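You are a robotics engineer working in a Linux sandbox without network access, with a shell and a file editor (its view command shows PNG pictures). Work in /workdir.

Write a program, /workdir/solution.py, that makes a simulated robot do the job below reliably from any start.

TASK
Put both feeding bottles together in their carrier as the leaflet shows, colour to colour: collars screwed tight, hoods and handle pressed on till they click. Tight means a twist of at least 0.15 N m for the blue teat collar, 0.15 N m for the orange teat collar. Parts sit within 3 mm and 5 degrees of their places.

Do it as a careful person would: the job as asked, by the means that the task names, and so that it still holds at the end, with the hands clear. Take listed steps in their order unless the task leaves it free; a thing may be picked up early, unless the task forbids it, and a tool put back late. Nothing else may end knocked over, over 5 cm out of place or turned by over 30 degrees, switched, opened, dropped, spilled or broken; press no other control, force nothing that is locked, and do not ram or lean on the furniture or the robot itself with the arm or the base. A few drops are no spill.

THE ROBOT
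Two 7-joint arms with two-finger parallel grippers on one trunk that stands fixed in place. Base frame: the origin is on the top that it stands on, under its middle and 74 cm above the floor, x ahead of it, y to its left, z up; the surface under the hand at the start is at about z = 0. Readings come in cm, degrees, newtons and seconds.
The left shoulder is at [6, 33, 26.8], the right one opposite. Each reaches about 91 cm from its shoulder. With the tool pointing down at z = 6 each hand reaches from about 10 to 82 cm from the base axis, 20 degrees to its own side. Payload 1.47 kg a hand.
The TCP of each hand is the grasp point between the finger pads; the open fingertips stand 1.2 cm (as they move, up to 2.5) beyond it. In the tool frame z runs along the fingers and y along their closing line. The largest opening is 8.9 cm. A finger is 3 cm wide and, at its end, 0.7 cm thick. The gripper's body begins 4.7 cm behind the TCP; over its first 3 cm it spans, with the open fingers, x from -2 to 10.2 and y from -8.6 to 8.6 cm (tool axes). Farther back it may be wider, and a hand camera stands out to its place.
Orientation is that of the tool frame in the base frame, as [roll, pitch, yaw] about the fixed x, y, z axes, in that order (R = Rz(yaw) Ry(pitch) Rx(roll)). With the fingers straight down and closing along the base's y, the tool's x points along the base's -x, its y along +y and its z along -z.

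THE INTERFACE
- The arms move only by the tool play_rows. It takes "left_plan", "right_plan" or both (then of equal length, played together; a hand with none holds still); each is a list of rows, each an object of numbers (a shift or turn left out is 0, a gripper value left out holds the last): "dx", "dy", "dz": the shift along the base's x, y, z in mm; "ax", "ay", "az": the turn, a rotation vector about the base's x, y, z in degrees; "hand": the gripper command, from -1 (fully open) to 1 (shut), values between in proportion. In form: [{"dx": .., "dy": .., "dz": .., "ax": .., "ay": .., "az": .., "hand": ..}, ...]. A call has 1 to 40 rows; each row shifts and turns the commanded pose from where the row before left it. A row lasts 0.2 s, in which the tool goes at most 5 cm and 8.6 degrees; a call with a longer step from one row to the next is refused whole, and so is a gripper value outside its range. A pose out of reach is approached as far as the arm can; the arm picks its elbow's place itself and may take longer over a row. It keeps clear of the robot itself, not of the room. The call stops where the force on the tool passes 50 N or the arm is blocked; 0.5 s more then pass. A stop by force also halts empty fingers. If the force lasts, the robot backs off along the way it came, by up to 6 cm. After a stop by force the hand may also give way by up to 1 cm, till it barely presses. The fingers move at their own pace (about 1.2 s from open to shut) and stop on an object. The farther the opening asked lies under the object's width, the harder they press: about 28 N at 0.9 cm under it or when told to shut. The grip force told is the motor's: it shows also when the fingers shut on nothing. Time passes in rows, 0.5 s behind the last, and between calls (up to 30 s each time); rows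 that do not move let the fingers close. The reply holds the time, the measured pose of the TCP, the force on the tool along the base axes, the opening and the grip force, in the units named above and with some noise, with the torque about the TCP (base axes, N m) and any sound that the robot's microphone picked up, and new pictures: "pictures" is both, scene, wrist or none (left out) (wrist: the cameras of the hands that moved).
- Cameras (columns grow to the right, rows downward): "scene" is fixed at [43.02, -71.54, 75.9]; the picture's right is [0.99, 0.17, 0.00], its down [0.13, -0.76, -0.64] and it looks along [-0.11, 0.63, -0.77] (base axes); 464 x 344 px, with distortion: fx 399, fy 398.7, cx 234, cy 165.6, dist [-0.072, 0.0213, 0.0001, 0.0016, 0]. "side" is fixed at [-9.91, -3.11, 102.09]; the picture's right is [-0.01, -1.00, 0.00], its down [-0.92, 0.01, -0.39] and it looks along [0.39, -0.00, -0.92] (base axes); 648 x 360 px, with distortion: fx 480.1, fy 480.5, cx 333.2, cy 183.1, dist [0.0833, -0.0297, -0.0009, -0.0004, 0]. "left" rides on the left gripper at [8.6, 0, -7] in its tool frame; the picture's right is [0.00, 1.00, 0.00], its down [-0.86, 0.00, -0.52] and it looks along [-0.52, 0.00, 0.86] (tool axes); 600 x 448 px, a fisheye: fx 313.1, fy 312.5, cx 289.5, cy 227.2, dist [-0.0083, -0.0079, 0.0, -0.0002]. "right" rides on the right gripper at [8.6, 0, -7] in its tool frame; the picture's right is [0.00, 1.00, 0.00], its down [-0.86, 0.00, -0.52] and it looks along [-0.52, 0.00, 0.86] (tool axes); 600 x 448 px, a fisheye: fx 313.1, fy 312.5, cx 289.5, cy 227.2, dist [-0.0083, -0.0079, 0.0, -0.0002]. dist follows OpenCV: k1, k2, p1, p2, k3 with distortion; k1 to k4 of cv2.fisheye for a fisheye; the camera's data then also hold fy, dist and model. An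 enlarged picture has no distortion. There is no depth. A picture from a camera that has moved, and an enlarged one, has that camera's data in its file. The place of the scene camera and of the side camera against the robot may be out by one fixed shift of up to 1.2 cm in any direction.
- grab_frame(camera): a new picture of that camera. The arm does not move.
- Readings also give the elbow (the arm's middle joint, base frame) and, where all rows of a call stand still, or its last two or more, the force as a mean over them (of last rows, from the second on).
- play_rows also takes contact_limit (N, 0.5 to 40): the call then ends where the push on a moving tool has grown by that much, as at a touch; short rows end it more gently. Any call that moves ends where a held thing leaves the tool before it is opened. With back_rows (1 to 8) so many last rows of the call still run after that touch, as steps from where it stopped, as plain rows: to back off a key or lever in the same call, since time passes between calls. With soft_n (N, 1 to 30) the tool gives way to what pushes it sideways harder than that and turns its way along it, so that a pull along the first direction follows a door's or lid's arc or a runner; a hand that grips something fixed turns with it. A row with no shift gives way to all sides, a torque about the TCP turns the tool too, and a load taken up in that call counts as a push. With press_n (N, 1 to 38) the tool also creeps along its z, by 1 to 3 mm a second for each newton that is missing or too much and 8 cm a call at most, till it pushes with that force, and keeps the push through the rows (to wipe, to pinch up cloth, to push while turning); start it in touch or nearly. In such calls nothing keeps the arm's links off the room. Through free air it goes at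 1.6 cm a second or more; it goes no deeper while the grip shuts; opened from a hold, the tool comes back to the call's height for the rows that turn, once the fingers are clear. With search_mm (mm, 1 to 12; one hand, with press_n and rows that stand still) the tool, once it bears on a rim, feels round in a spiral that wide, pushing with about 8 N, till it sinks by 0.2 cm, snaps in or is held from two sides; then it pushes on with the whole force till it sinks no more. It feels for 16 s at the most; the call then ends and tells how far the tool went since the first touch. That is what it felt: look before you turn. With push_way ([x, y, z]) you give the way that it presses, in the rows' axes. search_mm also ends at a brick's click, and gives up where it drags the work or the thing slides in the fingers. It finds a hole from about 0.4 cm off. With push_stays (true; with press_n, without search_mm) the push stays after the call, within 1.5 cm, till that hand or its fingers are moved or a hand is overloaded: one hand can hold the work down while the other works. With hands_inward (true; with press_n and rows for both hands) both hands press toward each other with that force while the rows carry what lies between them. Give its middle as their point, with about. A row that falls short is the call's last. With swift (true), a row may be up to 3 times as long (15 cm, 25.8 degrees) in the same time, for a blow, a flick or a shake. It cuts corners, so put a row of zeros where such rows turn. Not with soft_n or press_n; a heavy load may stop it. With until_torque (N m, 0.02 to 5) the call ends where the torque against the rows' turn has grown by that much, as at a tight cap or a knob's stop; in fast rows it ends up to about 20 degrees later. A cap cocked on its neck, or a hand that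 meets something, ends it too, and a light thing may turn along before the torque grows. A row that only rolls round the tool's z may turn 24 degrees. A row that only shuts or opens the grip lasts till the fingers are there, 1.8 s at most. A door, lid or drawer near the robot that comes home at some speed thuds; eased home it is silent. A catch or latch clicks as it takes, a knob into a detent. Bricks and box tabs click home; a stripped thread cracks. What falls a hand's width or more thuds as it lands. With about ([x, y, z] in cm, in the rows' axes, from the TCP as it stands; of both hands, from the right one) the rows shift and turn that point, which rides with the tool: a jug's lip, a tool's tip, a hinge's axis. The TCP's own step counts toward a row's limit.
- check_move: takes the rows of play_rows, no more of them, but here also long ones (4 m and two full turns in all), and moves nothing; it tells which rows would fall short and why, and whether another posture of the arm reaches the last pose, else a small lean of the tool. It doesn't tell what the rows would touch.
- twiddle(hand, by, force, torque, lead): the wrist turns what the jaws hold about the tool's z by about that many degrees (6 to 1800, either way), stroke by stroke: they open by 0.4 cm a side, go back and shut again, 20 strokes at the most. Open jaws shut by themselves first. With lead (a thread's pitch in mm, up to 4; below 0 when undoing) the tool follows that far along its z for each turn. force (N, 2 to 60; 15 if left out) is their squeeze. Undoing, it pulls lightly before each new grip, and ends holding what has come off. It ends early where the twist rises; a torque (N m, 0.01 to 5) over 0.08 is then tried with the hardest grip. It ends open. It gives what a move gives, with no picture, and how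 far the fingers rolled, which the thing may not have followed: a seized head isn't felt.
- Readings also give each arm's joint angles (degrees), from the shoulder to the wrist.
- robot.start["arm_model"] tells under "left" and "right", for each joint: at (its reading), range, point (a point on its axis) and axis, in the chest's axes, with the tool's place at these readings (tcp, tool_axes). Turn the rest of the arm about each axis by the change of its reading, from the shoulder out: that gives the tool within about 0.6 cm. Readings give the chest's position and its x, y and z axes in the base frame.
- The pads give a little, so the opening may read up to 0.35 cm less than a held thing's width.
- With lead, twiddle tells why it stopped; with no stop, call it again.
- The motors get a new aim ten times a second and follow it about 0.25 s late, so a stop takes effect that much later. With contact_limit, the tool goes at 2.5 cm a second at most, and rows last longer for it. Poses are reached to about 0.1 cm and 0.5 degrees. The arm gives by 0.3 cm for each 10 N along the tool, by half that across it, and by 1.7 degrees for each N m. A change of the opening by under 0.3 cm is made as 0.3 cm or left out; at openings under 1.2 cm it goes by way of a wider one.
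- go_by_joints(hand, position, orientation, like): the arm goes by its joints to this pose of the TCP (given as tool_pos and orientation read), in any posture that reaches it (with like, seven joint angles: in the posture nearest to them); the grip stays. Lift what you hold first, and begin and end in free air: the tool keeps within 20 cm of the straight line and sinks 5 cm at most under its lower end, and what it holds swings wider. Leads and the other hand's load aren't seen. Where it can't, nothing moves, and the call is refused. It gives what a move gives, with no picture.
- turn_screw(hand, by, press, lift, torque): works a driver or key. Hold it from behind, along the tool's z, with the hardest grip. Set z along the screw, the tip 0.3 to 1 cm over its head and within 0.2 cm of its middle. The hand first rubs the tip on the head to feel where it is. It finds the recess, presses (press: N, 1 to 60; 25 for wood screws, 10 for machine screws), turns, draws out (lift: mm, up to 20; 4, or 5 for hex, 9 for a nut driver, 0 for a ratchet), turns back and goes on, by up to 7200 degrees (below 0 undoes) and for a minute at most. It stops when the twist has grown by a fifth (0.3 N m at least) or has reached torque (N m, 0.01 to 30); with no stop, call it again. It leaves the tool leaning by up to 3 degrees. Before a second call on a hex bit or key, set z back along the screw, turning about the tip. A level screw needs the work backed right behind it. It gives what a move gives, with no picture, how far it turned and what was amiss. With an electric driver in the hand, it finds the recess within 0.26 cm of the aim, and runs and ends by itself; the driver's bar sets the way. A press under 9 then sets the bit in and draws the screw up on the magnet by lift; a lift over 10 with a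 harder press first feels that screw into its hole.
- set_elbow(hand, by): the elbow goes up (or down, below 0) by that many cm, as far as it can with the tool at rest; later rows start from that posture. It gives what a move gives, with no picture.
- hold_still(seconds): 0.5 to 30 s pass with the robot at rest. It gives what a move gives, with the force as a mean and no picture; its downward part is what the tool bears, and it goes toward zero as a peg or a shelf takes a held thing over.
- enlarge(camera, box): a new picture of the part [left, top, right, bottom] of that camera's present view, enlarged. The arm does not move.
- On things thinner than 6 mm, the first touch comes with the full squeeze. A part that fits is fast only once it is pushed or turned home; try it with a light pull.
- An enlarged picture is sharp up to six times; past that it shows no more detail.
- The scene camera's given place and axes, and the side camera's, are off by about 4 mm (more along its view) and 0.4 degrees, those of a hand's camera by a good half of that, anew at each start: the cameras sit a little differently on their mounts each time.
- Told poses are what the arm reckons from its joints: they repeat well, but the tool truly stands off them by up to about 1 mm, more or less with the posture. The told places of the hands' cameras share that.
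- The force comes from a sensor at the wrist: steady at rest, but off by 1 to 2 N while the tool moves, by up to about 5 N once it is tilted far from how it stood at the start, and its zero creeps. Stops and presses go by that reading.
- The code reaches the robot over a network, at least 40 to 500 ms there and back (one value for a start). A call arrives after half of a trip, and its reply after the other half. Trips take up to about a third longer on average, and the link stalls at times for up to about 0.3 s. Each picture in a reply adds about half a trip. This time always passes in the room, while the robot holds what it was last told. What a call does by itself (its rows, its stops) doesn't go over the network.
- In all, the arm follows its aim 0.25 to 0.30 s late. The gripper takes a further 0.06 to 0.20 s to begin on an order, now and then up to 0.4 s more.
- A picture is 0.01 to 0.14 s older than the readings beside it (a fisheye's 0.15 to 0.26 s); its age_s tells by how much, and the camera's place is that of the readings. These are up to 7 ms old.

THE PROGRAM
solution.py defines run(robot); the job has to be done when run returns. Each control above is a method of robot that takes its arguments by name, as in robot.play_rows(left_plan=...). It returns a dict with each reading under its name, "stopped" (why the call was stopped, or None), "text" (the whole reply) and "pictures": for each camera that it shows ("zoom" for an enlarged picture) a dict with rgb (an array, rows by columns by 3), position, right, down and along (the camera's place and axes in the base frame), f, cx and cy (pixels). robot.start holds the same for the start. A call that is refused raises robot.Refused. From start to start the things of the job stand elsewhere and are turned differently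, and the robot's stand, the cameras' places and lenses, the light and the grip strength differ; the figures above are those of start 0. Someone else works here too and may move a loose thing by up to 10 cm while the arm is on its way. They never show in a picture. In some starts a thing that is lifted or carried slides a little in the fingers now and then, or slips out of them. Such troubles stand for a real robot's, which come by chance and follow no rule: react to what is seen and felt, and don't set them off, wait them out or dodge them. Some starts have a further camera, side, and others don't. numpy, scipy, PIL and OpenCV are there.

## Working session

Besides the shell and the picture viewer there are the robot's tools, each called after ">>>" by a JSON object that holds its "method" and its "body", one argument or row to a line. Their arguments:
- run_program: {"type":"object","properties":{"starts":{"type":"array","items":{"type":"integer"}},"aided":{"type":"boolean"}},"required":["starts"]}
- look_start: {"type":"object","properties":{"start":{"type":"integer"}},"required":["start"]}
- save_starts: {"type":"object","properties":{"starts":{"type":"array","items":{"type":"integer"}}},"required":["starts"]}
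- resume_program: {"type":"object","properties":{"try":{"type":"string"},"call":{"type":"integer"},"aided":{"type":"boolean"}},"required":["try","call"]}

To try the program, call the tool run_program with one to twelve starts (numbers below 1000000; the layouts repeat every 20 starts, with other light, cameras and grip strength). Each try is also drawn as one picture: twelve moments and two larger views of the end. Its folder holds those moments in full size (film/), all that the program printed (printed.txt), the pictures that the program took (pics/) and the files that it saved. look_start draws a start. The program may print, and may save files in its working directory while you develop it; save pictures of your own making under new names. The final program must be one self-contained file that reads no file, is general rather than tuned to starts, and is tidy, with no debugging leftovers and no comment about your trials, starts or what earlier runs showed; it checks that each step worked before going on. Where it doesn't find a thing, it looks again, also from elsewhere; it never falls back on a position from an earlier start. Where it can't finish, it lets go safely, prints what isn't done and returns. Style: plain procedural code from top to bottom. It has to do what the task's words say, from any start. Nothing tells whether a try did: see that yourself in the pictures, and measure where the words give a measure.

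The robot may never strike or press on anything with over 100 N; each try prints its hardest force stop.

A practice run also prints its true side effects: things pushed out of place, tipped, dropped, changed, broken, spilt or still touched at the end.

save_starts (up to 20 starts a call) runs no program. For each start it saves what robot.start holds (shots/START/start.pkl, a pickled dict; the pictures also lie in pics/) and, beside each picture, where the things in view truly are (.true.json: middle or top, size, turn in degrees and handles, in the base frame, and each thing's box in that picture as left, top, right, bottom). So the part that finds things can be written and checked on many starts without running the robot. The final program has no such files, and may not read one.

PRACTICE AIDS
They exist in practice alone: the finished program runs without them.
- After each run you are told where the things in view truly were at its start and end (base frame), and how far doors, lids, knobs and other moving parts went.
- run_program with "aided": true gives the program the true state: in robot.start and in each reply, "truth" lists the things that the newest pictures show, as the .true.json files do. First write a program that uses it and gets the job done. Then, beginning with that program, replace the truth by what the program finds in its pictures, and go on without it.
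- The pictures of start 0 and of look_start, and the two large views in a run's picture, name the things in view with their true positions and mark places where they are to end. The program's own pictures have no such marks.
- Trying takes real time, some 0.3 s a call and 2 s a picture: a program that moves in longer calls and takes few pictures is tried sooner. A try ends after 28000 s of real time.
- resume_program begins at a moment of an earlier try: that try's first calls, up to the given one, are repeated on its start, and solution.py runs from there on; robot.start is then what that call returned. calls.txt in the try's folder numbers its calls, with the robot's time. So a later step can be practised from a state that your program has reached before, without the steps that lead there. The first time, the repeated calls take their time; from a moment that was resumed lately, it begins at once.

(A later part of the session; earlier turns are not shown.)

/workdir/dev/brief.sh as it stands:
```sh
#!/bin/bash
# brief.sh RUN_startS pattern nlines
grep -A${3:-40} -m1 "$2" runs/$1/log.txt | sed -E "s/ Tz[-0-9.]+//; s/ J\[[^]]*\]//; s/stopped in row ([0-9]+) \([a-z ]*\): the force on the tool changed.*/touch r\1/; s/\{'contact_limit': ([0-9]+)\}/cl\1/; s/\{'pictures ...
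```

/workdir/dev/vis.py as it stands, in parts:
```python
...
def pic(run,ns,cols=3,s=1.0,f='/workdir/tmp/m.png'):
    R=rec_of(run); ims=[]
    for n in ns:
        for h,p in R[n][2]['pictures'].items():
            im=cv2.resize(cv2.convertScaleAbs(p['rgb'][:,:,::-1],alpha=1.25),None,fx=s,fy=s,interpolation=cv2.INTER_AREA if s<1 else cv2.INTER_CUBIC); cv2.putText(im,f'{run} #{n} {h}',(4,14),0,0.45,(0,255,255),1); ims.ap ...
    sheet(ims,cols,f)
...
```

View /workdir/runs/027_start105/film.png

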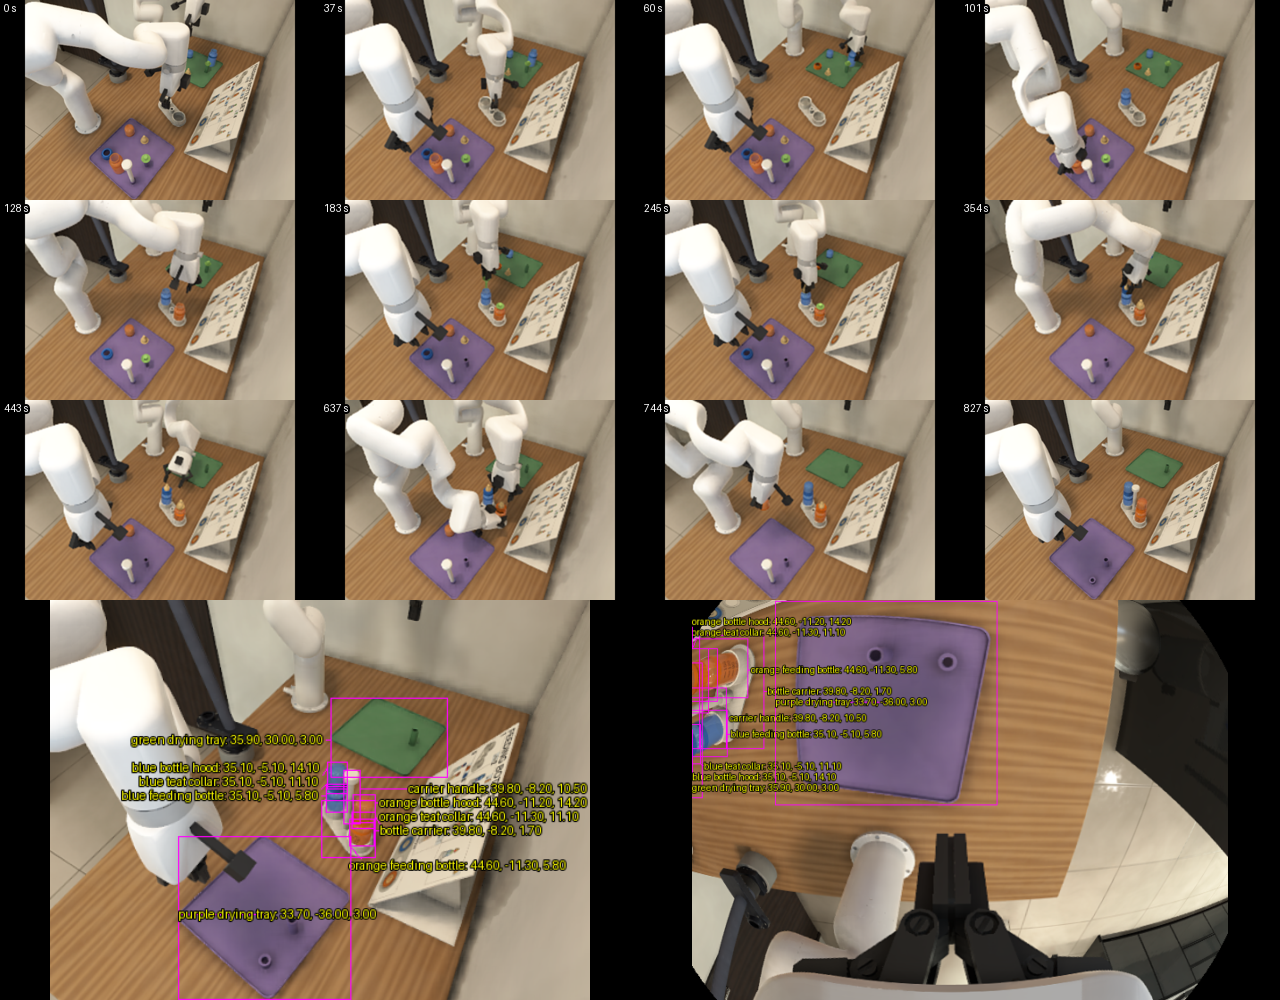

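>>> {"method": "run_program", "body": {
  "starts": [110,111,112,113,114,115,116,117,118,119,120,121]
}}

```text
start 110: the program ran to its end; ended at 858 s after 354 calls; force stops 0; side effects: none; picture: runs/028_start110/film.png
truly, at the start (base frame, cm): bottle carrier middle [30.4, -2.4, 1.7], turned -37.0 degrees; blue feeding bottle middle [42.3, 38.5, 5.7], turned -94.0 degrees; vent tube middle [42.7, 30.4, 4.6], turned 86.0 degrees; teat middle [34.2, 23.0, 2.5], turned 86.0 degrees; orange feeding bottle middle [34.2, -37.3, 5.7], turned -80.0 degrees; vent tube middle [40.7, -28.0, 4.6], turned 100.0 degrees; teat middle [31.5, -21.5, 2.5], turned 100.0 degrees; blue teat collar middle [26.1, -37.7, 1.6], turned 100.0 degrees; blue bottle hood middle [27.2, 38.5, 2.7], turned 86.0 degrees; orange teat collar middle [26.3, 24.5, 1.6], turned 86.0 degrees; orange bottle hood middle [23.7, -23.9, 2.7], turned 100.0 degrees; carrier handle middle [42.2, -36.4, 9.7], turned 100.0 degrees; green drying tray middle [34.7, 31.0, 3.0], turned -94.0 degrees; bottle leaflet middle [60.6, -7.5, 13.3], turned -93.0 degrees; purple drying tray middle [32.8, -29.4, 3.0], turned -80.0 degrees
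truly, at the end (base frame, cm): bottle carrier middle [30.8, -2.5, 1.7], turned -39.0 degrees; blue feeding bottle middle [26.5, 1.0, 5.8], turned -97.0 degrees; vent tube middle [26.4, 1.0, 8.8], turned 123.0 degrees; teat middle [26.4, 0.9, 13.4], turned 92.0 degrees; orange feeding bottle middle [35.2, -6.0, 5.8], turned -28.0 degrees; vent tube middle [35.2, -6.0, 8.8], turned 105.0 degrees; teat middle [35.3, -6.0, 13.4], turned 87.0 degrees; blue teat collar middle [26.5, 1.0, 11.1], turned -39.0 degrees; blue bottle hood middle [26.5, 1.0, 14.1], turned 136.0 degrees; orange teat collar middle [35.2, -6.0, 11.1], turned -124.0 degrees; orange bottle hood middle [35.2, -6.0, 14.1], turned 101.0 degrees; carrier handle middle [30.8, -2.5, 10.5], turned 150.0 degrees; green drying tray middle [34.7, 31.0, 3.0], turned -94.0 degrees; purple drying tray middle [32.8, -29.4, 3.0], turned -80.0 degrees

start 111: the program ran to its end; ended at 709 s after 355 calls; force stops 0; side effects: none; picture: runs/028_start111/film.png
truly, at the start (base frame, cm): bottle carrier middle [33.6, 2.4, 1.7], turned 95.0 degrees; blue feeding bottle middle [40.6, 41.1, 5.7], turned -96.0 degrees; vent tube middle [40.8, 33.0, 4.6], turned 84.0 degrees; teat middle [32.0, 25.9, 2.5], turned 84.0 degrees; orange feeding bottle middle [32.2, -39.4, 5.7], turned -95.0 degrees; vent tube middle [40.9, -32.1, 4.6], turned 85.0 degrees; teat middle [33.6, -23.4, 2.5], turned 85.0 degrees; blue teat collar middle [24.3, -37.7, 1.6], turned 85.0 degrees; blue bottle hood middle [25.6, 41.6, 2.7], turned 84.0 degrees; orange teat collar middle [24.1, 27.7, 1.6], turned 84.0 degrees; orange bottle hood middle [25.6, -23.7, 2.7], turned 85.0 degrees; carrier handle middle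 [40.1, -40.6, 9.7], turned 85.0 degrees; bottle leaflet middle [60.7, 3.6, 13.3], turned -89.0 degrees; green drying tray middle [32.8, 33.8, 3.0], turned -96.0 degrees; purple drying tray middle [32.9, -31.4, 3.0], turned -95.0 degrees
truly, at the end (base frame, cm): bottle carrier middle [33.9, 2.8, 1.7], turned 94.0 degrees; blue feeding bottle middle [33.5, 8.4, 5.8], turned -134.0 degrees; vent tube middle [33.6, 8.4, 8.8], turned 78.0 degrees; teat middle [33.6, 8.5, 13.4], turned 78.0 degrees; orange feeding bottle middle [34.4, -2.7, 5.8], turned -7.0 degrees; vent tube middle [34.4, -2.7, 8.8], turned 67.0 degrees; teat middle [34.4, -2.7, 13.4], turned 67.0 degrees; blue teat collar middle [33.5, 8.4, 11.1], turned -118.0 degrees; blue bottle hood middle [33.5, 8.4, 14.1], turned 86.0 degrees; orange teat collar middle [34.4, -2.7, 11.1], turned -130.0 degrees; orange bottle hood middle [34.4, -2.7, 14.1], turned 89.0 degrees; carrier handle middle [33.9, 2.8, 10.5], turned 85.0 degrees; green drying tray middle [32.8, 33.9, 3.0], turned -96.0 degrees; purple drying tray middle [32.9, -31.4, 3.0], turned -95.0 degrees

start 112: the program ran to its end; ended at 801 s after 362 calls; force stops 0; side effects: none; picture: runs/028_start112/film.png
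truly, at the start (base frame, cm): bottle carrier middle [35.3, 19.7, 1.7], turned 178.0 degrees; blue feeding bottle middle [38.2, 48.2, 5.7], turned -88.0 degrees; vent tube middle [39.4, 40.2, 4.6], turned 92.0 degrees; teat middle [31.6, 32.0, 2.5], turned 92.0 degrees; orange feeding bottle middle [31.9, -32.2, 5.7], turned -100.0 degrees; vent tube middle [41.2, -25.8, 4.6], turned 80.0 degrees; teat middle [34.8, -16.5, 2.5], turned 80.0 degrees; blue teat collar middle [24.2, -29.8, 1.6], turned 80.0 degrees; blue bottle hood middle [23.2, 46.7, 2.7], turned 92.0 degrees; orange teat collar middle [23.6, 32.8, 1.6], turned 92.0 degrees; orange bottle hood middle [26.7, -16.0, 2.7], turned 80.0 degrees; carrier handle middle [39.6, -34.2, 9.7], turned 80.0 degrees; bottle leaflet middle [62.6, 11.4, 13.3], turned -90.0 degrees; green drying tray middle [31.4, 40.0, 3.0], turned -88.0 degrees; purple drying tray middle [33.3, -24.3, 3.0], turned -100.0 degrees
truly, at the end (base frame, cm): bottle carrier middle [35.6, 20.2, 1.7], turned 177.0 degrees; blue feeding bottle middle [30.1, 20.5, 5.8], turned -72.0 degrees; vent tube middle [30.1, 20.5, 8.8], turned -164.0 degrees; teat middle [30.1, 20.5, 13.4], turned 135.0 degrees; orange feeding bottle middle [41.2, 20.0, 5.8], turned -3.0 degrees; teat middle [41.1, 20.0, 13.4], turned 76.0 degrees; blue teat collar middle [30.1, 20.5, 11.1], turned -35.0 degrees; blue bottle hood middle [30.1, 20.5, 14.1], turned 157.0 degrees; orange teat collar middle [41.2, 20.0, 11.1], turned -109.0 degrees; orange bottle hood middle [41.2, 20.0, 14.1], turned 80.0 degrees; carrier handle middle [35.6, 20.2, 10.5], turned 170.0 degrees; green drying tray middle [31.4, 39.9, 3.0], turned -89.0 degrees; purple drying tray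 middle [33.3, -24.3, 3.0], turned -100.0 degrees

start 113: the program ran to its end; ended at 701 s after 351 calls; force stops 0; side effects: none; picture: runs/028_start113/film.png
truly, at the start (base frame, cm): bottle carrier middle [23.6, 3.0, 1.7], turned -166.0 degrees; blue feeding bottle middle [35.7, 39.8, 5.7], turned -86.0 degrees; vent tube middle [37.3, 31.9, 4.6], turned 94.0 degrees; teat middle [30.0, 23.3, 2.5], turned 94.0 degrees; orange feeding bottle middle [28.8, -39.4, 5.7], turned -101.0 degrees; vent tube middle [38.2, -33.2, 4.6], turned 79.0 degrees; teat middle [32.0, -23.8, 2.5], turned 79.0 degrees; blue teat collar middle [21.2, -36.9, 1.6], turned 79.0 degrees; blue bottle hood middle [20.8, 37.7, 2.7], turned 94.0 degrees; orange teat collar middle [21.9, 23.7, 1.6], turned 94.0 degrees; orange bottle hood middle [23.9, -23.2, 2.7], turned 79.0 degrees; carrier handle middle [36.6, -41.5, 9.7], turned 79.0 degrees; green drying tray middle [29.3, 31.3, 3.0], turned -86.0 degrees; bottle leaflet middle [57.5, 1.0, 13.3], turned -90.0 degrees; purple drying tray middle [30.4, -31.6, 3.0], turned -101.0 degrees
truly, at the end (base frame, cm): bottle carrier middle [23.6, 2.8, 1.7], turned -168.0 degrees; blue feeding bottle middle [29.1, 3.9, 5.8], turned -60.0 degrees; vent tube middle [29.2, 3.9, 8.8], turned 80.0 degrees; teat middle [29.2, 3.9, 13.4], turned 80.0 degrees; orange feeding bottle middle [18.1, 1.7, 5.8], turned -105.0 degrees; vent tube middle [18.1, 1.8, 8.8], turned 78.0 degrees; teat middle [18.1, 1.7, 13.4], turned 5.0 degrees; blue teat collar middle [29.1, 3.9, 11.1], turned -129.0 degrees; blue bottle hood middle [29.1, 3.9, 14.2], turned 92.0 degrees; orange teat collar middle [18.1, 1.7, 11.1],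 turned -173.0 degrees; orange bottle hood middle [18.1, 1.7, 14.1], turned 158.0 degrees; carrier handle middle [23.6, 2.8, 10.5], turned 79.0 degrees; purple drying tray middle [30.4, -31.6, 3.0], turned -101.0 degrees; green drying tray middle [29.3, 31.3, 3.0], turned -86.0 degrees

start 114: the program ran to its end; ended at 708 s after 355 calls; force stops 0; side effects: none; picture: runs/028_start114/film.png
truly, at the start (base frame, cm): bottle carrier middle [35.9, -2.3, 1.7], turned -159.0 degrees; blue feeding bottle middle [38.5, 44.6, 5.7], turned -83.0 degrees; vent tube middle [40.4, 36.8, 4.6], turned 97.0 degrees; teat middle [33.4, 27.9, 2.5], turned 97.0 degrees; orange feeding bottle middle [32.8, -38.2, 5.7], turned -95.0 degrees; vent tube middle [41.5, -30.9, 4.6], turned 85.0 degrees; teat middle [34.3, -22.2, 2.5], turned 85.0 degrees; blue teat collar middle [24.9, -36.4, 1.6], turned 85.0 degrees; blue bottle hood middle [23.7, 41.9, 2.7], turned 97.0 degrees; orange teat collar middle [25.3, 27.9, 1.6], turned 97.0 degrees; orange bottle hood middle [26.2, -22.5, 2.7], turned 85.0 degrees; carrier handle middle [40.7, -39.4, 9.7], turned 85.0 degrees; green drying tray middle [32.4, 35.8, 3.0], turned -83.0 degrees; bottle leaflet middle [61.4, 7.6, 13.3], turned -87.0 degrees; purple drying tray middle [33.5, -30.2, 3.0], turned -95.0 degrees
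truly, at the end (base frame, cm): bottle carrier middle [36.6, -2.4, 1.7], turned -163.0 degrees; blue feeding bottle middle [42.0, -0.8, 5.8], turned -34.0 degrees; vent tube middle [42.0, -0.7, 8.8], turned 92.0 degrees; teat middle [42.0, -0.8, 13.4], turned 92.0 degrees; orange feeding bottle middle [31.3, -4.0, 5.8], turned -115.0 degrees; vent tube middle [31.4, -4.0, 8.8], turned 63.0 degrees; teat middle [31.3, -4.0, 13.4], turned -5.0 degrees; blue teat collar middle [42.0, -0.8, 11.1], turned -123.0 degrees; blue bottle hood middle [42.0, -0.8, 14.1], turned 101.0 degrees; orange teat collar middle [31.3, -4.0, 11.1], turned 133.0 degrees; orange bottle hood middle [31.3, -4.0, 14.1], turned 16.0 degrees; carrier handle middle [36.6, -2.4, 10.5], turned 77.0 degrees; green drying tray middle [32.4, 35.8, 3.0], turned -83.0 degrees; purple drying tray middle [33.5, -30.2, 3.0], turned -95.0 degrees

start 115: the program ran to its end; ended at 787 s after 354 calls; force stops 0; side effects: none; picture: runs/028_start115/film.png
truly, at the start (base frame, cm): bottle carrier middle [22.6, -7.0, 1.7], turned -22.0 degrees; blue feeding bottle middle [36.3, 25.8, 5.7], turned -101.0 degrees; vent tube middle [35.7, 17.7, 4.6], turned 79.0 degrees; teat middle [26.3, 11.4, 2.5], turned 79.0 degrees; orange feeding bottle middle [31.2, -48.9, 5.7], turned -73.0 degrees; vent tube middle [36.6, -38.9, 4.6], turned 107.0 degrees; teat middle [26.6, -33.6, 2.5], turned 107.0 degrees; blue teat collar middle [23.3, -50.2, 1.6], turned 107.0 degrees; blue bottle hood middle [21.4, 27.7, 2.7], turned 79.0 degrees; orange teat collar middle [18.7, 14.0, 1.6], turned 79.0 degrees; orange bottle hood middle [19.3, -36.8, 2.7], turned 107.0 degrees; carrier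 handle middle [39.0, -47.1, 9.7], turned 107.0 degrees; bottle leaflet middle [57.5, -9.0, 13.3], turned -90.0 degrees; green drying tray middle [27.9, 19.3, 3.0], turned -101.0 degrees; purple drying tray middle [28.9, -41.2, 3.0], turned -73.0 degrees
truly, at the end (base frame, cm): bottle carrier middle [23.1, -7.1, 1.7], turned -23.0 degrees; blue feeding bottle middle [17.9, -5.0, 5.8], turned -86.0 degrees; vent tube middle [18.0, -5.0, 8.8], turned 157.0 degrees; teat middle [18.0, -5.0, 13.4], turned 137.0 degrees; orange feeding bottle middle [28.2, -9.2, 5.8], turned -9.0 degrees; vent tube middle [28.2, -9.2, 8.8], turned 98.0 degrees; teat middle [28.3, -9.2, 13.4], turned 88.0 degrees; blue teat collar middle [17.9, -5.0, 11.1], turned -1.0 degrees; blue bottle hood middle [18.0, -5.0, 14.2], turned 159.0 degrees; orange teat collar middle [28.2, -9.2, 11.1], turned -137.0 degrees; orange bottle hood middle [28.2, -9.2, 14.1], turned 110.0 degrees; carrier handle middle [23.1, -7.1, 10.5], turned 167.0 degrees; purple drying tray middle [28.9, -41.2, 3.0], turned -73.0 degrees; green drying tray middle [27.9, 19.3, 3.0], turned -101.0 degrees

start 116: the program ran to its end; ended at 697 s after 347 calls; force stops 0; side effects: none; picture: runs/028_start116/film.png
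truly, at the start (base frame, cm): bottle carrier middle [29.7, -3.8, 1.7], turned 8.0 degrees; blue feeding bottle middle [35.6, 37.4, 5.7], turned -65.0 degrees; vent tube middle [39.9, 30.5, 4.6], turned 115.0 degrees; teat middle [36.0, 19.9, 2.5], turned 115.0 degrees; orange feeding bottle middle [33.7, -45.6, 5.7], turned -100.0 degrees; vent tube middle [43.0, -39.1, 4.6], turned 80.0 degrees; teat middle [36.6, -29.8, 2.5], turned 80.0 degrees; blue teat collar middle [26.0, -43.2, 1.6], turned 80.0 degrees; blue bottle hood middle [22.4, 30.2, 2.7], turned 115.0 degrees; orange teat collar middle [28.3, 17.5, 1.6], turned 115.0 degrees; orange bottle hood middle [28.5, -29.4, 2.7], turned 80.0 degrees; carrier handle middle [41.5, -47.5, 9.7], turned 80.0 degrees; bottle leaflet middle [62.3, -4.4, 13.3], turned -89.0 degrees; green drying tray middle [32.6, 27.2, 3.0], turned -65.0 degrees; purple drying tray middle [35.1, -37.7, 3.0], turned -100.0 degrees
truly, at the end (base frame, cm): bottle carrier middle [30.1, -3.7, 1.7], turned 7.0 degrees; blue feeding bottle middle [35.7, -3.0, 5.8], turned -48.0 degrees; vent tube middle [35.7, -3.0, 8.8], turned 102.0 degrees; teat middle [35.7, -3.0, 13.4], turned 102.0 degrees; orange feeding bottle middle [24.5, -4.2, 5.8], turned -110.0 degrees; vent tube middle [24.5, -4.3, 8.8], turned 71.0 degrees; teat middle [24.5, -4.2, 13.4], turned -10.0 degrees; blue teat collar middle [35.7, -3.0, 11.1], turned -137.0 degrees; blue bottle hood middle [35.7, -3.0, 14.1], turned 121.0 degrees; orange teat collar middle [24.5, -4.2, 11.1], turned -34.0 degrees; orange bottle hood middle [24.5, -4.2, 14.1], turned 0.0 degrees; carrier handle middle [30.1, -3.7, 10.5], turned 88.0 degrees; purple drying tray middle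 [35.1, -37.7, 3.0], turned -100.0 degrees; green drying tray middle [32.6, 27.2, 3.0], turned -65.0 degrees

start 117: the program ran to its end; ended at 707 s after 361 calls; force stops 0; side effects: none; picture: runs/028_start117/film.png
truly, at the start (base frame, cm): bottle carrier middle [26.7, -4.3, 1.7], turned -23.0 degrees; blue feeding bottle middle [42.1, 36.6, 5.7], turned -105.0 degrees; vent tube middle [41.1, 28.6, 4.6], turned 75.0 degrees; teat middle [31.3, 22.9, 2.5], turned 75.0 degrees; orange feeding bottle middle [35.5, -40.7, 5.7], turned -75.0 degrees; vent tube middle [41.2, -30.9, 4.6], turned 105.0 degrees; teat middle [31.4, -25.2, 2.5], turned 105.0 degrees; blue teat collar middle [27.5, -41.8, 1.6], turned 105.0 degrees; blue bottle hood middle [27.4, 39.4, 2.7], turned 75.0 degrees; orange teat collar middle [23.8, 25.9, 1.6], turned 75.0 degrees; orange bottle hood middle [23.9, -28.2, 2.7], turned 105.0 degrees; carrier handle middle [43.4, -39.1, 9.7], turned 105.0 degrees; bottle leaflet middle [61.9, -5.1, 13.3], turned -88.0 degrees; green drying tray middle [33.3, 30.6, 3.0], turned -105.0 degrees; purple drying tray middle [33.4, -32.9, 3.0], turned -75.0 degrees
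truly, at the end (base frame, cm): bottle carrier middle [26.9, -4.4, 1.7], turned -27.0 degrees; blue feeding bottle middle [21.9, -1.8, 5.8], turned -93.0 degrees; vent tube middle [21.9, -1.8, 8.8], turned 149.0 degrees; teat middle [22.0, -1.7, 13.4], turned 108.0 degrees; orange feeding bottle middle [32.0, -6.9, 5.8], turned -35.0 degrees; vent tube middle [31.9, -6.9, 8.8], turned 94.0 degrees; teat middle [31.9, -6.9, 13.4], turned 74.0 degrees; blue teat collar middle [21.9, -1.8, 11.1], turned -12.0 degrees; blue bottle hood middle [21.9, -1.8, 14.1], turned 133.0 degrees; orange teat collar middle [32.0, -6.9, 11.1], turned -150.0 degrees; orange bottle hood middle [32.0, -6.9, 14.1], turned 105.0 degrees; carrier handle middle [26.9, -4.4, 10.5], turned 165.0 degrees; purple drying tray middle [33.4, -32.9, 3.0], turned -75.0 degrees; green drying tray middle [33.4, 30.6, 3.0], turned -105.0 degrees

start 118: the program ran to its end; ended at 716 s after 365 calls; force stops 0; side effects: none; picture: runs/028_start118/film.png
truly, at the start (base frame, cm): bottle carrier middle [27.7, 0.6, 1.7], turned -33.0 degrees; blue feeding bottle middle [37.5, 46.9, 5.7], turned -84.0 degrees; vent tube middle [39.4, 39.1, 4.6], turned 96.0 degrees; teat middle [32.4, 30.3, 2.5], turned 96.0 degrees; orange feeding bottle middle [35.7, -36.7, 5.7], turned -81.0 degrees; vent tube middle [42.3, -27.5, 4.6], turned 99.0 degrees; teat middle [33.2, -20.9, 2.5], turned 99.0 degrees; blue teat collar middle [27.7, -37.0, 1.6], turned 99.0 degrees; blue bottle hood middle [22.7, 44.3, 2.7], turned 96.0 degrees; orange teat collar middle [24.3, 30.4, 1.6], turned 96.0 degrees; orange bottle hood middle [25.4, -23.1, 2.7], turned 99.0 degrees; carrier handle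 middle [43.7, -35.9, 9.7], turned 99.0 degrees; bottle leaflet middle [61.5, 2.4, 13.3], turned -91.0 degrees; green drying tray middle [31.5, 38.2, 3.0], turned -84.0 degrees; purple drying tray middle [34.5, -28.8, 3.0], turned -81.0 degrees
truly, at the end (base frame, cm): bottle carrier middle [28.0, 0.7, 1.7], turned -33.0 degrees; blue feeding bottle middle [23.3, 3.7, 5.8], turned -91.0 degrees; vent tube middle [23.3, 3.8, 8.8], turned 142.0 degrees; teat middle [23.3, 3.8, 13.4], turned 102.0 degrees; orange feeding bottle middle [32.7, -2.3, 5.8], turned -8.0 degrees; vent tube middle [32.7, -2.3, 8.8], turned 121.0 degrees; teat middle [32.7, -2.3, 13.4], turned 91.0 degrees; blue teat collar middle [23.3, 3.7, 11.1], turned -23.0 degrees; blue bottle hood middle [23.3, 3.7, 14.1], turned 130.0 degrees; orange teat collar middle [32.7, -2.3, 11.1], turned -115.0 degrees; orange bottle hood middle [32.7, -2.3, 14.1], turned 101.0 degrees; carrier handle middle [28.0, 0.7, 10.5], turned 149.0 degrees; green drying tray middle [31.4, 38.2, 3.0], turned -83.0 degrees; purple drying tray middle [34.5, -28.8, 3.0], turned -81.0 degrees

start 119: the program ran to its end; ended at 690 s after 354 calls; force stops 0; side effects: none; picture: runs/028_start119/film.png
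truly, at the start (base frame, cm): bottle carrier middle [35.5, -2.8, 1.7], turned -161.0 degrees; blue feeding bottle middle [41.5, 44.6, 5.7], turned -93.0 degrees; vent tube middle [42.0, 36.5, 4.6], turned 87.0 degrees; teat middle [33.6, 29.0, 2.5], turned 87.0 degrees; orange feeding bottle middle [31.8, -37.1, 5.7], turned -91.0 degrees; vent tube middle [39.9, -29.3, 4.6], turned 89.0 degrees; teat middle [32.0, -21.1, 2.5], turned 89.0 degrees; blue teat collar middle [23.8, -36.0, 1.6], turned 89.0 degrees; blue bottle hood middle [26.5, 44.4, 2.7], turned 87.0 degrees; orange teat collar middle [25.7, 30.5, 1.6], turned 87.0 degrees; orange bottle hood middle [24.0, -22.0, 2.7], turned 89.0 degrees; carrier handle middle [39.7, -37.8, 9.7], turned 89.0 degrees; bottle leaflet middle [58.9, -1.2, 13.3], turned -84.0 degrees; green drying tray middle [34.1, 37.0, 3.0], turned -93.0 degrees; purple drying tray middle [31.9, -29.1, 3.0], turned -91.0 degrees
truly, at the end (base frame, cm): bottle carrier middle [35.9, -2.5, 1.7], turned -162.0 degrees; blue feeding bottle middle [41.2, -0.7, 5.8], turned -49.0 degrees; vent tube middle [41.2, -0.7, 8.8], turned 80.0 degrees; teat middle [41.2, -0.7, 13.4], turned 79.0 degrees; orange feeding bottle middle [30.6, -4.2, 5.8], turned -105.0 degrees; vent tube middle [30.6, -4.2, 8.8], turned 73.0 degrees; teat middle [30.6, -4.2, 13.4], turned -5.0 degrees; blue teat collar middle [41.2, -0.7, 11.1], turned -114.0 degrees; blue bottle hood middle [41.2, -0.7, 14.1], turned 83.0 degrees; orange teat collar middle [30.6, -4.2, 11.1], turned 124.0 degrees; orange bottle hood middle [30.6, -4.2, 14.1], turned 4.0 degrees; carrier handle middle [35.9, -2.5, 10.5], turned 95.0 degrees; green drying tray middle [34.1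, 37.0, 3.0], turned -93.0 degrees; purple drying tray middle [31.9, -29.1, 3.0], turned -91.0 degrees

start 120: the program ran to its end; ended at 690 s after 353 calls; force stops 0; side effects: none; picture: runs/028_start120/film.png
truly, at the start (base frame, cm): bottle carrier middle [27.1, -0.2, 1.7], turned -7.0 degrees; blue feeding bottle middle [34.4, 38.5, 5.7], turned -66.0 degrees; vent tube middle [38.5, 31.6, 4.6], turned 114.0 degrees; teat middle [34.4, 21.1, 2.5], turned 114.0 degrees; orange feeding bottle middle [31.3, -44.6, 5.7], turned -95.0 degrees; vent tube middle [40.0, -37.3, 4.6], turned 85.0 degrees; teat middle [32.7, -28.6, 2.5], turned 85.0 degrees; blue teat collar middle [23.5, -42.9, 1.6], turned 85.0 degrees; blue bottle hood middle [21.1, 31.6, 2.7], turned 114.0 degrees; orange teat collar middle [26.7, 18.7, 1.6], turned 114.0 degrees; orange bottle hood middle [24.7, -28.9, 2.7], turned 85.0 degrees; carrier handle middle [39.3, -45.8, 9.7], turned 85.0 degrees; bottle leaflet middle [60.8, -11.7, 13.3], turned -89.0 degrees; green drying tray middle [31.2, 28.4, 3.0], turned -66.0 degrees; purple drying tray middle [32.0, -36.6, 3.0], turned -95.0 degrees
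truly, at the end (base frame, cm): bottle carrier middle [27.6, -0.3, 1.7], turned -8.0 degrees; blue feeding bottle middle [22.1, 0.5, 5.8], turned -63.0 degrees; vent tube middle [22.1, 0.5, 8.8], turned -170.0 degrees; teat middle [22.1, 0.5, 13.4], turned 129.0 degrees; orange feeding bottle middle [33.2, -1.0, 5.8], turned 9.0 degrees; vent tube middle [33.1, -1.1, 8.8], turned 76.0 degrees; teat middle [33.1, -1.0, 13.4], turned 74.0 degrees; blue teat collar middle [22.1, 0.5, 11.1], turned -48.0 degrees; blue bottle hood middle [22.1, 0.5, 14.1], turned -165.0 degrees; orange teat collar middle [33.2, -1.0, 11.1], turned -98.0 degrees; orange bottle hood middle [33.2, -1.0, 14.1], turned 85.0 degrees; carrier handle middle [27.6, -0.3, 10.5], turned 165.0 degrees; purple drying tray middle [32.0, -36.6, 3.0], turned -95.0 degrees; green drying tray middle [31.2, 28.4, 3.0], turned -66.0 degrees

start 121: the program ran to its end; ended at 678 s after 347 calls; force stops 0; side effects: none; picture: runs/028_start121/film.png
truly, at the start (base frame, cm): bottle carrier middle [32.2, 2.7, 1.7], turned 56.0 degrees; blue feeding bottle middle [40.6, 47.7, 5.7], turned -98.0 degrees; vent tube middle [40.5, 39.7, 4.6], turned 82.0 degrees; teat middle [31.5, 32.8, 2.5], turned 82.0 degrees; orange feeding bottle middle [34.8, -35.4, 5.7], turned -94.0 degrees; vent tube middle [43.3, -28.0, 4.6], turned 86.0 degrees; teat middle [36.0, -19.4, 2.5], turned 86.0 degrees; blue teat collar middle [26.9, -33.8, 1.6], turned 86.0 degrees; blue bottle hood middle [25.6, 48.7, 2.7], turned 82.0 degrees; orange teat collar middle [23.8, 34.9, 1.6], turned 82.0 degrees; orange bottle hood middle [27.9, -19.8, 2.7], turned 86.0 degrees; carrier handle middle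 [42.7, -36.5, 9.7], turned 86.0 degrees; green drying tray middle [32.6, 40.7, 3.0], turned -98.0 degrees; bottle leaflet middle [62.5, 6.0, 13.3], turned -90.0 degrees; purple drying tray middle [35.4, -27.4, 3.0], turned -94.0 degrees
truly, at the end (base frame, cm): bottle carrier middle [32.2, 2.1, 1.7], turned 54.0 degrees; blue feeding bottle middle [35.6, 6.5, 5.8], turned -20.0 degrees; vent tube middle [35.5, 6.5, 8.8], turned 69.0 degrees; teat middle [35.6, 6.5, 13.4], turned 69.0 degrees; orange feeding bottle middle [28.9, -2.4, 5.8], turned -89.0 degrees; vent tube middle [29.0, -2.4, 8.8], turned 91.0 degrees; teat middle [29.0, -2.4, 13.4], turned 42.0 degrees; blue teat collar middle [35.6, 6.5, 11.1], turned -119.0 degrees; blue bottle hood middle [35.6, 6.5, 14.1], turned 22.0 degrees; orange teat collar middle [28.9, -2.4, 11.1], turned 171.0 degrees; orange bottle hood middle [28.9, -2.4, 14.1], turned 46.0 degrees; carrier handle middle [32.2, 2.1, 10.5], turned 86.0 degrees; green drying tray middle [32.6, 40.7, 3.0], turned -98.0 degrees; purple drying tray middle [35.4, -27.4, 3.0], turned -94.0 degrees
```

```bash
cd /workdir; python3 dev/summ.py 028; cat runs/028_start*/printed.txt | head; grep -A22 -m1 ">> fetch(orange vent)" runs/028_start112/log.txt >/dev/null; dev/brief.sh 028_start112 '>> put_in(right orange vent' 22 140; du -sh runs; df -h /workdir | tail -1
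```

```text
028_start110 fetches 11 #111:search | #132:search | twist 0.44 | #216:search | twist 0.52 | #312:slid orange hood 0.34 | real 2272 cpu 29
028_start111 fetches 11 #111:search | #132:search | twist 0.43 | twist 0.46 | real 1803 cpu 31
028_start112 fetches 12 #99:= locate_part(blue teat) -> False | #99:reloc | #107:= locate_part(blue teat) -> False | #109:gripsup blue teat 0.20 | #119:search | #140:search | #159:search | twist 0.42 | twist 0.51 | real 2057 cpu 32
028_start113 fetches 11 #111:search | #132:search | twist 0.60 | #217:search | twist 0.54 | real 1810 cpu 29
028_start114 fetches 11 #111:search | #132:search | twist 0.45 | #216:search | twist 0.60 | #339:slid handle 0.40 | real 1761 cpu 29
028_start115 fetches 11 #113:search | #134:search | #153:search | twist 0.50 | #221:search | twist 0.40 | real 2140 cpu 30
028_start116 fetches 11 #53:slid orange bottle 0.78 | #111:search | #132:search | twist 0.44 | twist 0.49 | real 1738 cpu 32
028_start117 fetches 11 #112:search | #133:search | twist 0.42 | #222:search | twist 0.40 | real 1903 cpu 30
028_start118 fetches 12 #110:search | #131:search | #138:= locate_part(blue collar) -> False | #138:reloc | twist 0.54 | #223:search | twist 0.44 | real 1937 cpu 32
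028_start119 fetches 11 #111:search | #132:search | twist 0.47 | #213:slid orange collar 0.32 | twist 0.45 | real 1726 cpu 30
028_start120 fetches 11 #112:search | #135:search | twist 0.47 | twist 0.42 | real 1863 cpu 31
028_start121 fetches 11 #111:search | #132:search | twist 0.44 | twist 0.48 | #275:slid blue hood 0.34 | real 1697 cpu 29
>> put_in(right orange vent)
>> aim(right orange vent)
  #69 r n4  p[41.19,-25.75,22.99] o[0.0,-59.8] F[0.2,0.4,-0.3] w1.80/22  
  #70 r J  p[40.86,19.62,23.0] o[0.0,-59.7] F[0.2,-0.2,-0.3] w1.80/22  
  #71 r n2  p[41.05,19.49,22.46] o[0.0,-60.3] F[0.2,0.1,0.1] w1.80/22  
  #72 r n1 PIC p[41.04,19.5,22.45] o[0.0,-60.3] F[0.1,0.2,0.2] w1.80/22  
 = seen_grip(orange vent <[0.04 0.   9.11] l180.0 h-60>) -> (<[0.03 0.08 9.12] l179.0 h-60>,0.92) 
 = measure_grip(orange vent) -> 0.00 
 = locate_carrier() -> True 
 = locate_seat(orange) -> True 
  #73 r n3  p[40.99,19.63,21.36] o[0.0,-60.3] F[-0.2,0.2,0.1] w1.80/22  
<< aim(right orange vent) -> 300 
  #74 r n20 cl4 p[41.04,19.65,14.03] o[0.0,-59.8] F[0.1,-0.4,2.2] w1.80/22  
<< put_in(right orange vent) -> True 
  #75 r n2  p[41.03,19.65,13.94] o[0.0,-59.8] F[0.0,0.0,0.6] w3.35/0  
  #76 r n3  p[41.03,19.59,18.24] o[0.0,-59.8] F[0.1,0.1,-0.1] w3.35/0  
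  #77 r n1 PIC p[41.04,19.6,18.24] o[0.0,-59.8] F[0.1,0.1,-0.1] w3.35/0  
 = locate_carrier() -> True 
 = locate_seat(orange) -> True 
 = measure_seat(orange vent) -> True 
<< fit_part(orange vent) -> right 
>> fit_part(blue vent)
>> fetch(blue vent)
8.3G	runs
/dev/vda        252G  9.8G   72G  13% /
```

```bash
cd /workdir && dev/brief.sh 028_start112 '>> fit_part(blue teat' 52 150; cat dev/vis.py | head -60
```

```text
>> fit_part(blue teat)
>> fetch(blue teat)
 = choose_grasp(blue teat) -> (left,(20,15,(1.10,2.64,0.60,0.50))) 
  #96 l n1  p[29.63,19.91,18.14] o[0.1,89.8] F[-0.0,-0.1,-0.2] w5.08/0  
  #97 l J  p[31.84,32.35,18.54] o[14.8,20.1] F[-0.5,0.4,0.1] w5.08/0  
  #98 l n4  p[31.86,32.34,9.46] o[15.2,20.2] F[-0.5,0.0,-0.1] w5.08/0  
  #99 l n1 PIC p[31.86,32.34,9.47] o[15.2,20.2] F[-0.5,0.2,-0.1] w5.08/0  
 = settle_askew(teat <[31.71 32.29  0.4 ] l0.0 h0> ((plate,<[35.29 19.56  0.  ] l0.0 h178>),(boss,<[35.29 19.56  0.  ] l0.0 h178>),(socket,<[40.88 19.
 = locate_part(blue teat) -> False 
>> relocate(blue teat [31.71 32.29  0.4 ])
  #100 l J  p[34.62,32.19,31.08] o[-10.0,-1.7] F[-0.3,-0.4,-0.4] w5.08/0  
  #101 l n1 PIC p[34.62,32.2,31.02] o[-9.8,-1.6] F[-0.3,-0.4,-0.4] w5.08/0  
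>> fetch(blue teat)
 = choose_grasp(blue teat) -> (left,(60,0,(1.10,2.64,0.60,0.50))) 
  #102 l J  p[37.81,36.27,10.97] o[0.0,60.1] F[-0.1,0.1,0.1] w5.08/0  
  #103 l n2  p[37.77,36.33,9.55] o[-0.1,60.0] F[-0.1,0.2,-0.1] w5.08/0  
  #104 l n1 PIC p[37.75,36.33,9.55] o[-0.1,60.0] F[-0.2,0.1,-0.1] w5.08/0  
 = locate_part(blue teat) -> True 
  #105 l n2  p[37.7,36.35,8.24] o[0.1,60.0] F[0.1,-0.1,0.2] w5.08/0  
  #106 l n14 cl5 p[37.75,36.34,3.47] o[0.0,60.0] F[0.0,-0.3,0.0] w5.08/0  
  #107 l n1 PIC p[37.74,36.34,3.47] o[0.1,60.0] F[0.0,-0.3,-0.0] w5.08/0  
 = settle_askew(teat <[37.75 36.32  0.4 ] l0.0 h0> ((collar,<[23.69 33.13  0.4 ] l0.0 h-0>))) -> (<[37.74 36.31  0.36] l1.2 h54>,0.51) 
 = locate_part(blue teat) -> False 
  #108 l n2  p[37.73,36.34,3.47] o[0.1,60.0] F[0.0,-0.3,0.2] w2.41/10  
  #109 l n1 PIC p[37.73,36.34,3.47] o[0.1,60.0] F[0.0,-0.2,0.3] w2.41/10  
 = seen_grip(blue teat <[-0.    0.    3.07] l179.9 h60>) -> (<[-0.33 -0.05  3.49] l179.6 h60>,0.20) 
  #110 l n4  p[37.73,36.36,5.47] o[0.0,60.0] F[0.1,0.2,-0.3] w2.41/10  
<< fetch(blue teat) -> left 
>> put_in(left blue teat)
>> aim(left blue teat)
  #111 l n5  p[37.69,36.37,20.09] o[0.1,60.0] F[0.0,0.0,-0.5] w2.41/9  
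  #112 l J  p[29.66,19.76,19.97] o[0.1,90.1] F[-0.2,0.0,-0.2] w2.41/9  
  #113 l n2  p[29.65,19.87,18.02] o[0.1,90.1] F[0.0,0.0,-0.1] w2.41/9  
  #114 l n1 PIC p[29.65,19.87,18.03] o[0.1,90.1] F[-0.1,-0.1,-0.3] w2.41/9  
 = seen_grip(blue teat <[-0.33 -0.05  3.49] l179.6 h60>) -> (<[-0.39 -0.06  3.47] l176.9 h1>,0.77) 
 = measure_grip(blue teat) -> 0.23 
 = locate_carrier() -> True 
 = locate_seat(blue) -> True 
  #115 l n3  p[29.68,19.65,16.92] o[-3.5,89.9] F[-0.2,0.1,-0.2] w2.41/9  
  #116 l n1 PIC p[29.68,19.66,16.93] o[-3.5,89.9] F[-0.2,0.2,-0.1] w2.41/9  
 = seen_grip(blue teat <[-0.39 -0.06  3.47] l176.9 h1>) -> (<[-0.39 -0.04  3.45] l176.2 h0>,0.79) 
 = measure_grip(blue teat) -> 0.00 
 = locate_carrier() -> True 
 = locate_seat(blue) -> True 
  #117 l n2  p[29.65,19.73,16.94] o[-3.3,89.9] F[0.0,0.2,0.0] w2.41/9  
<< aim(left blue teat) -> 90 
  #118 l n8 cl4 p[29.66,19.7,15.32] o[-3.5,89.9] F[-0.1,0.1,0.1] w2.63/14 STOP touch r6
  #119 l n3 {'press_n': 6,'search_mm': 3,'push_way': [0,0,-1]} p[29.54,19.63,14.26] o[-3.2,90.3] F[-0.2,0.4,5.5] w2.66/16  {'the left tool went since 
<< put_in(left blue teat) -> True 
  #120 l n2  p[29.53,19.65,14.27] o[-3.3,90.3] F[0.2,0.2,0.2] w4.25/0  
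  #121 l n3  p[29.34,19.68,20.49] o[-3.4,90.2] F[-0.2,0.1,-0.2] w4.25/0  
  #122 l n1 PIC p[29.33,19.68,20.48] o[-3.4,90.2] F[0.0,0.2,-0.3] w4.25/0  
 = locate_carrier() -> True 
import sys,glob,pickle,time; sys.path.insert(0,'/workdir/dev')
import numpy as np,cv2
np.set_printoptions(precision=2,suppress=True,linewidth=200)
def load_src(G,files=None):
    for f in sorted(glob.glob('/workdir/src/*.py')): exec(compile(open(f).read(),f,'exec'),G)
load_src(globals())
NOMOUNT=(np.zeros(3),np.eye(3))
def view_of(f,mount=NOMOUNT,ref=None):
    p=pickle.load(open(f,'rb')) if isinstance(f,str) else f
    t=p['tool']; t=(t[0],t[1].as_matrix() if hasattr(t[1],'as_matrix') else t[1])
    v=make_view(p,table_colour(p['rgb']) if ref is None else ref,mount,t,p['w']); v['p']=p; return v
def draw(view,items,size=400,pad=12,label=''):
    P=[];C=[]
    for kind,pose,others in items:
        pts,tan=model_edges(view,model_of(kind) if isinstance(kind,str) else kind,pose,others)
        if not len(pts): continue
        g,f,_=measure_edges(view,pts,tan,2); P.append(project(view,pts)); C.append(f&(abs(g)<1))
    if not P: return np.zeros((size,size,3),np.uint8)
    P=np.concatenate(P);C=np.concatenate(C); c=(P.min(0)+P.max(0))/2; s=size/((P.max(0)-P.min(0)).max()+2*pad)
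    M=np.array([[s,0,size/2-s*c[0]],[0,s,size/2-s*c[1]]]); im=cv2.warpAffine(cv2.convertScaleAbs(view['p']['rgb'][:,:,::-1],alpha=1.3),M,(size,size),flags=cv2.INTER_CUBIC)
    for q,ok in zip(P*s+M[:,2],C): cv2.circle(im,tuple((q*8).round().astype(int)),8,(0,255,0) if ok else (0,0,255),-1,cv2.LINE_AA,3)
    cv2.putText(im,label,(3,13),0,0.45,(0,255,255),1); return im
def sheet(ims,cols,f='/workdir/tmp/m.png'):
    ims=list(ims)
    while len(ims)%cols: ims.append(ims[0]*0)
    cv2.imwrite(f,np.vstack([np.hstack(ims[i:i+cols]) for i in range(0,len(ims),cols)]))
KIND={'feeding bottle':'bottle','vent tube':'vent','teat':'teat','teat collar':'collar','bottle hood':'hood','carrier handle':'handle','bottle carrier':'carrier'}
def true_pose(t):
    k=KIND.get(t['name'].replace('blue ','').replace('orange ',''))
    return k,(np.array([*t['centre'][:2],t['foot_top_z'][0]],float),turn(UP,t['yaw']) if k=='carrier' else EYE)

def colour_of(t):
    n=t['name']; k=true_pose(t)[0]
    return 'blue' if n.startswith('blue') else 'orange' if n.startswith('orange') else {'vent':'green','teat':'tan'}.get(k,'white')
def rec_of(run): return pickle.load(open(f'/workdir/runs/{run}/rec.pkl','rb'))
def tool_of(r,h): return np.array(r[h+'_tool_pos']),Rotation.from_euler('xyz',r[h+'_orientation'],degrees=True).as_matrix()
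def views_of(run,mounts=None,count=999):
    out=[];ref={}
    for n,(name,k,r) in enumerate(rec_of(run)):
        if name=='start' or isinstance(r,str) or len(out)>=count: continue
        for h,p in r.get('pictures',{}).items():
            if h in SIDES:
                ref.setdefault(h,table_colour(p['rgb'])); v=make_view(p,ref[h],(mounts or {}).get(h,HOME),tool_of(r,h),r[h+'_grip_width']); v.update(p=p,hand=h,n=n,truth=r.get('truth')); out.append(v)
    return out
def pic(run,ns,cols=3,s=1.0,f='/workdir/tmp/m.png'):
    R=rec_of(run); ims=[]
    for n in ns:
        for h,p in R[n][2]['pictures'].items():
            im=cv2.resize(cv2.convertScaleAbs(p['rgb'][:,:,::-1],alpha=1.25),None,fx=s,fy=s,interpolation=cv2.INTER_AREA if s<1 else cv2.INTER_CUBIC); cv2.putText(im,f'{run} #{n} {h}',(4,14),0,0.45,(0,255,255),1); ims.append(im)
    sheet(ims,cols,f)
def maskpic(v):
    C=dict(wood=(40,60,90),tray=(70,70,70),white=(255,255,255),green=(0,255,0),tan=(120,220,255),orange=(0,100,255),blue=(255,80,0)); im=np.zeros(v['tones'].shape,np.uint8)
    for k,c in C.items(): im[v['masks'][k]>0]=c
    return im
import json
def old_views(run):
    out=[];ref={}
    for f in sorted(glob.glob(f'/workdir/runs/{run}/pics/*.json')):
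        h=f[:-5].split('_')[-1]
        if h not in SIDES or '/000_' in f: continue
```

```bash
cd /workdir && python3 - <<'E'
import sys; sys.path.insert(0,'/workdir/dev')
from vis import *
pic('028_start112',[104,107,109,114],cols=2,s=0.9)
E
```

```text
(no output)
```

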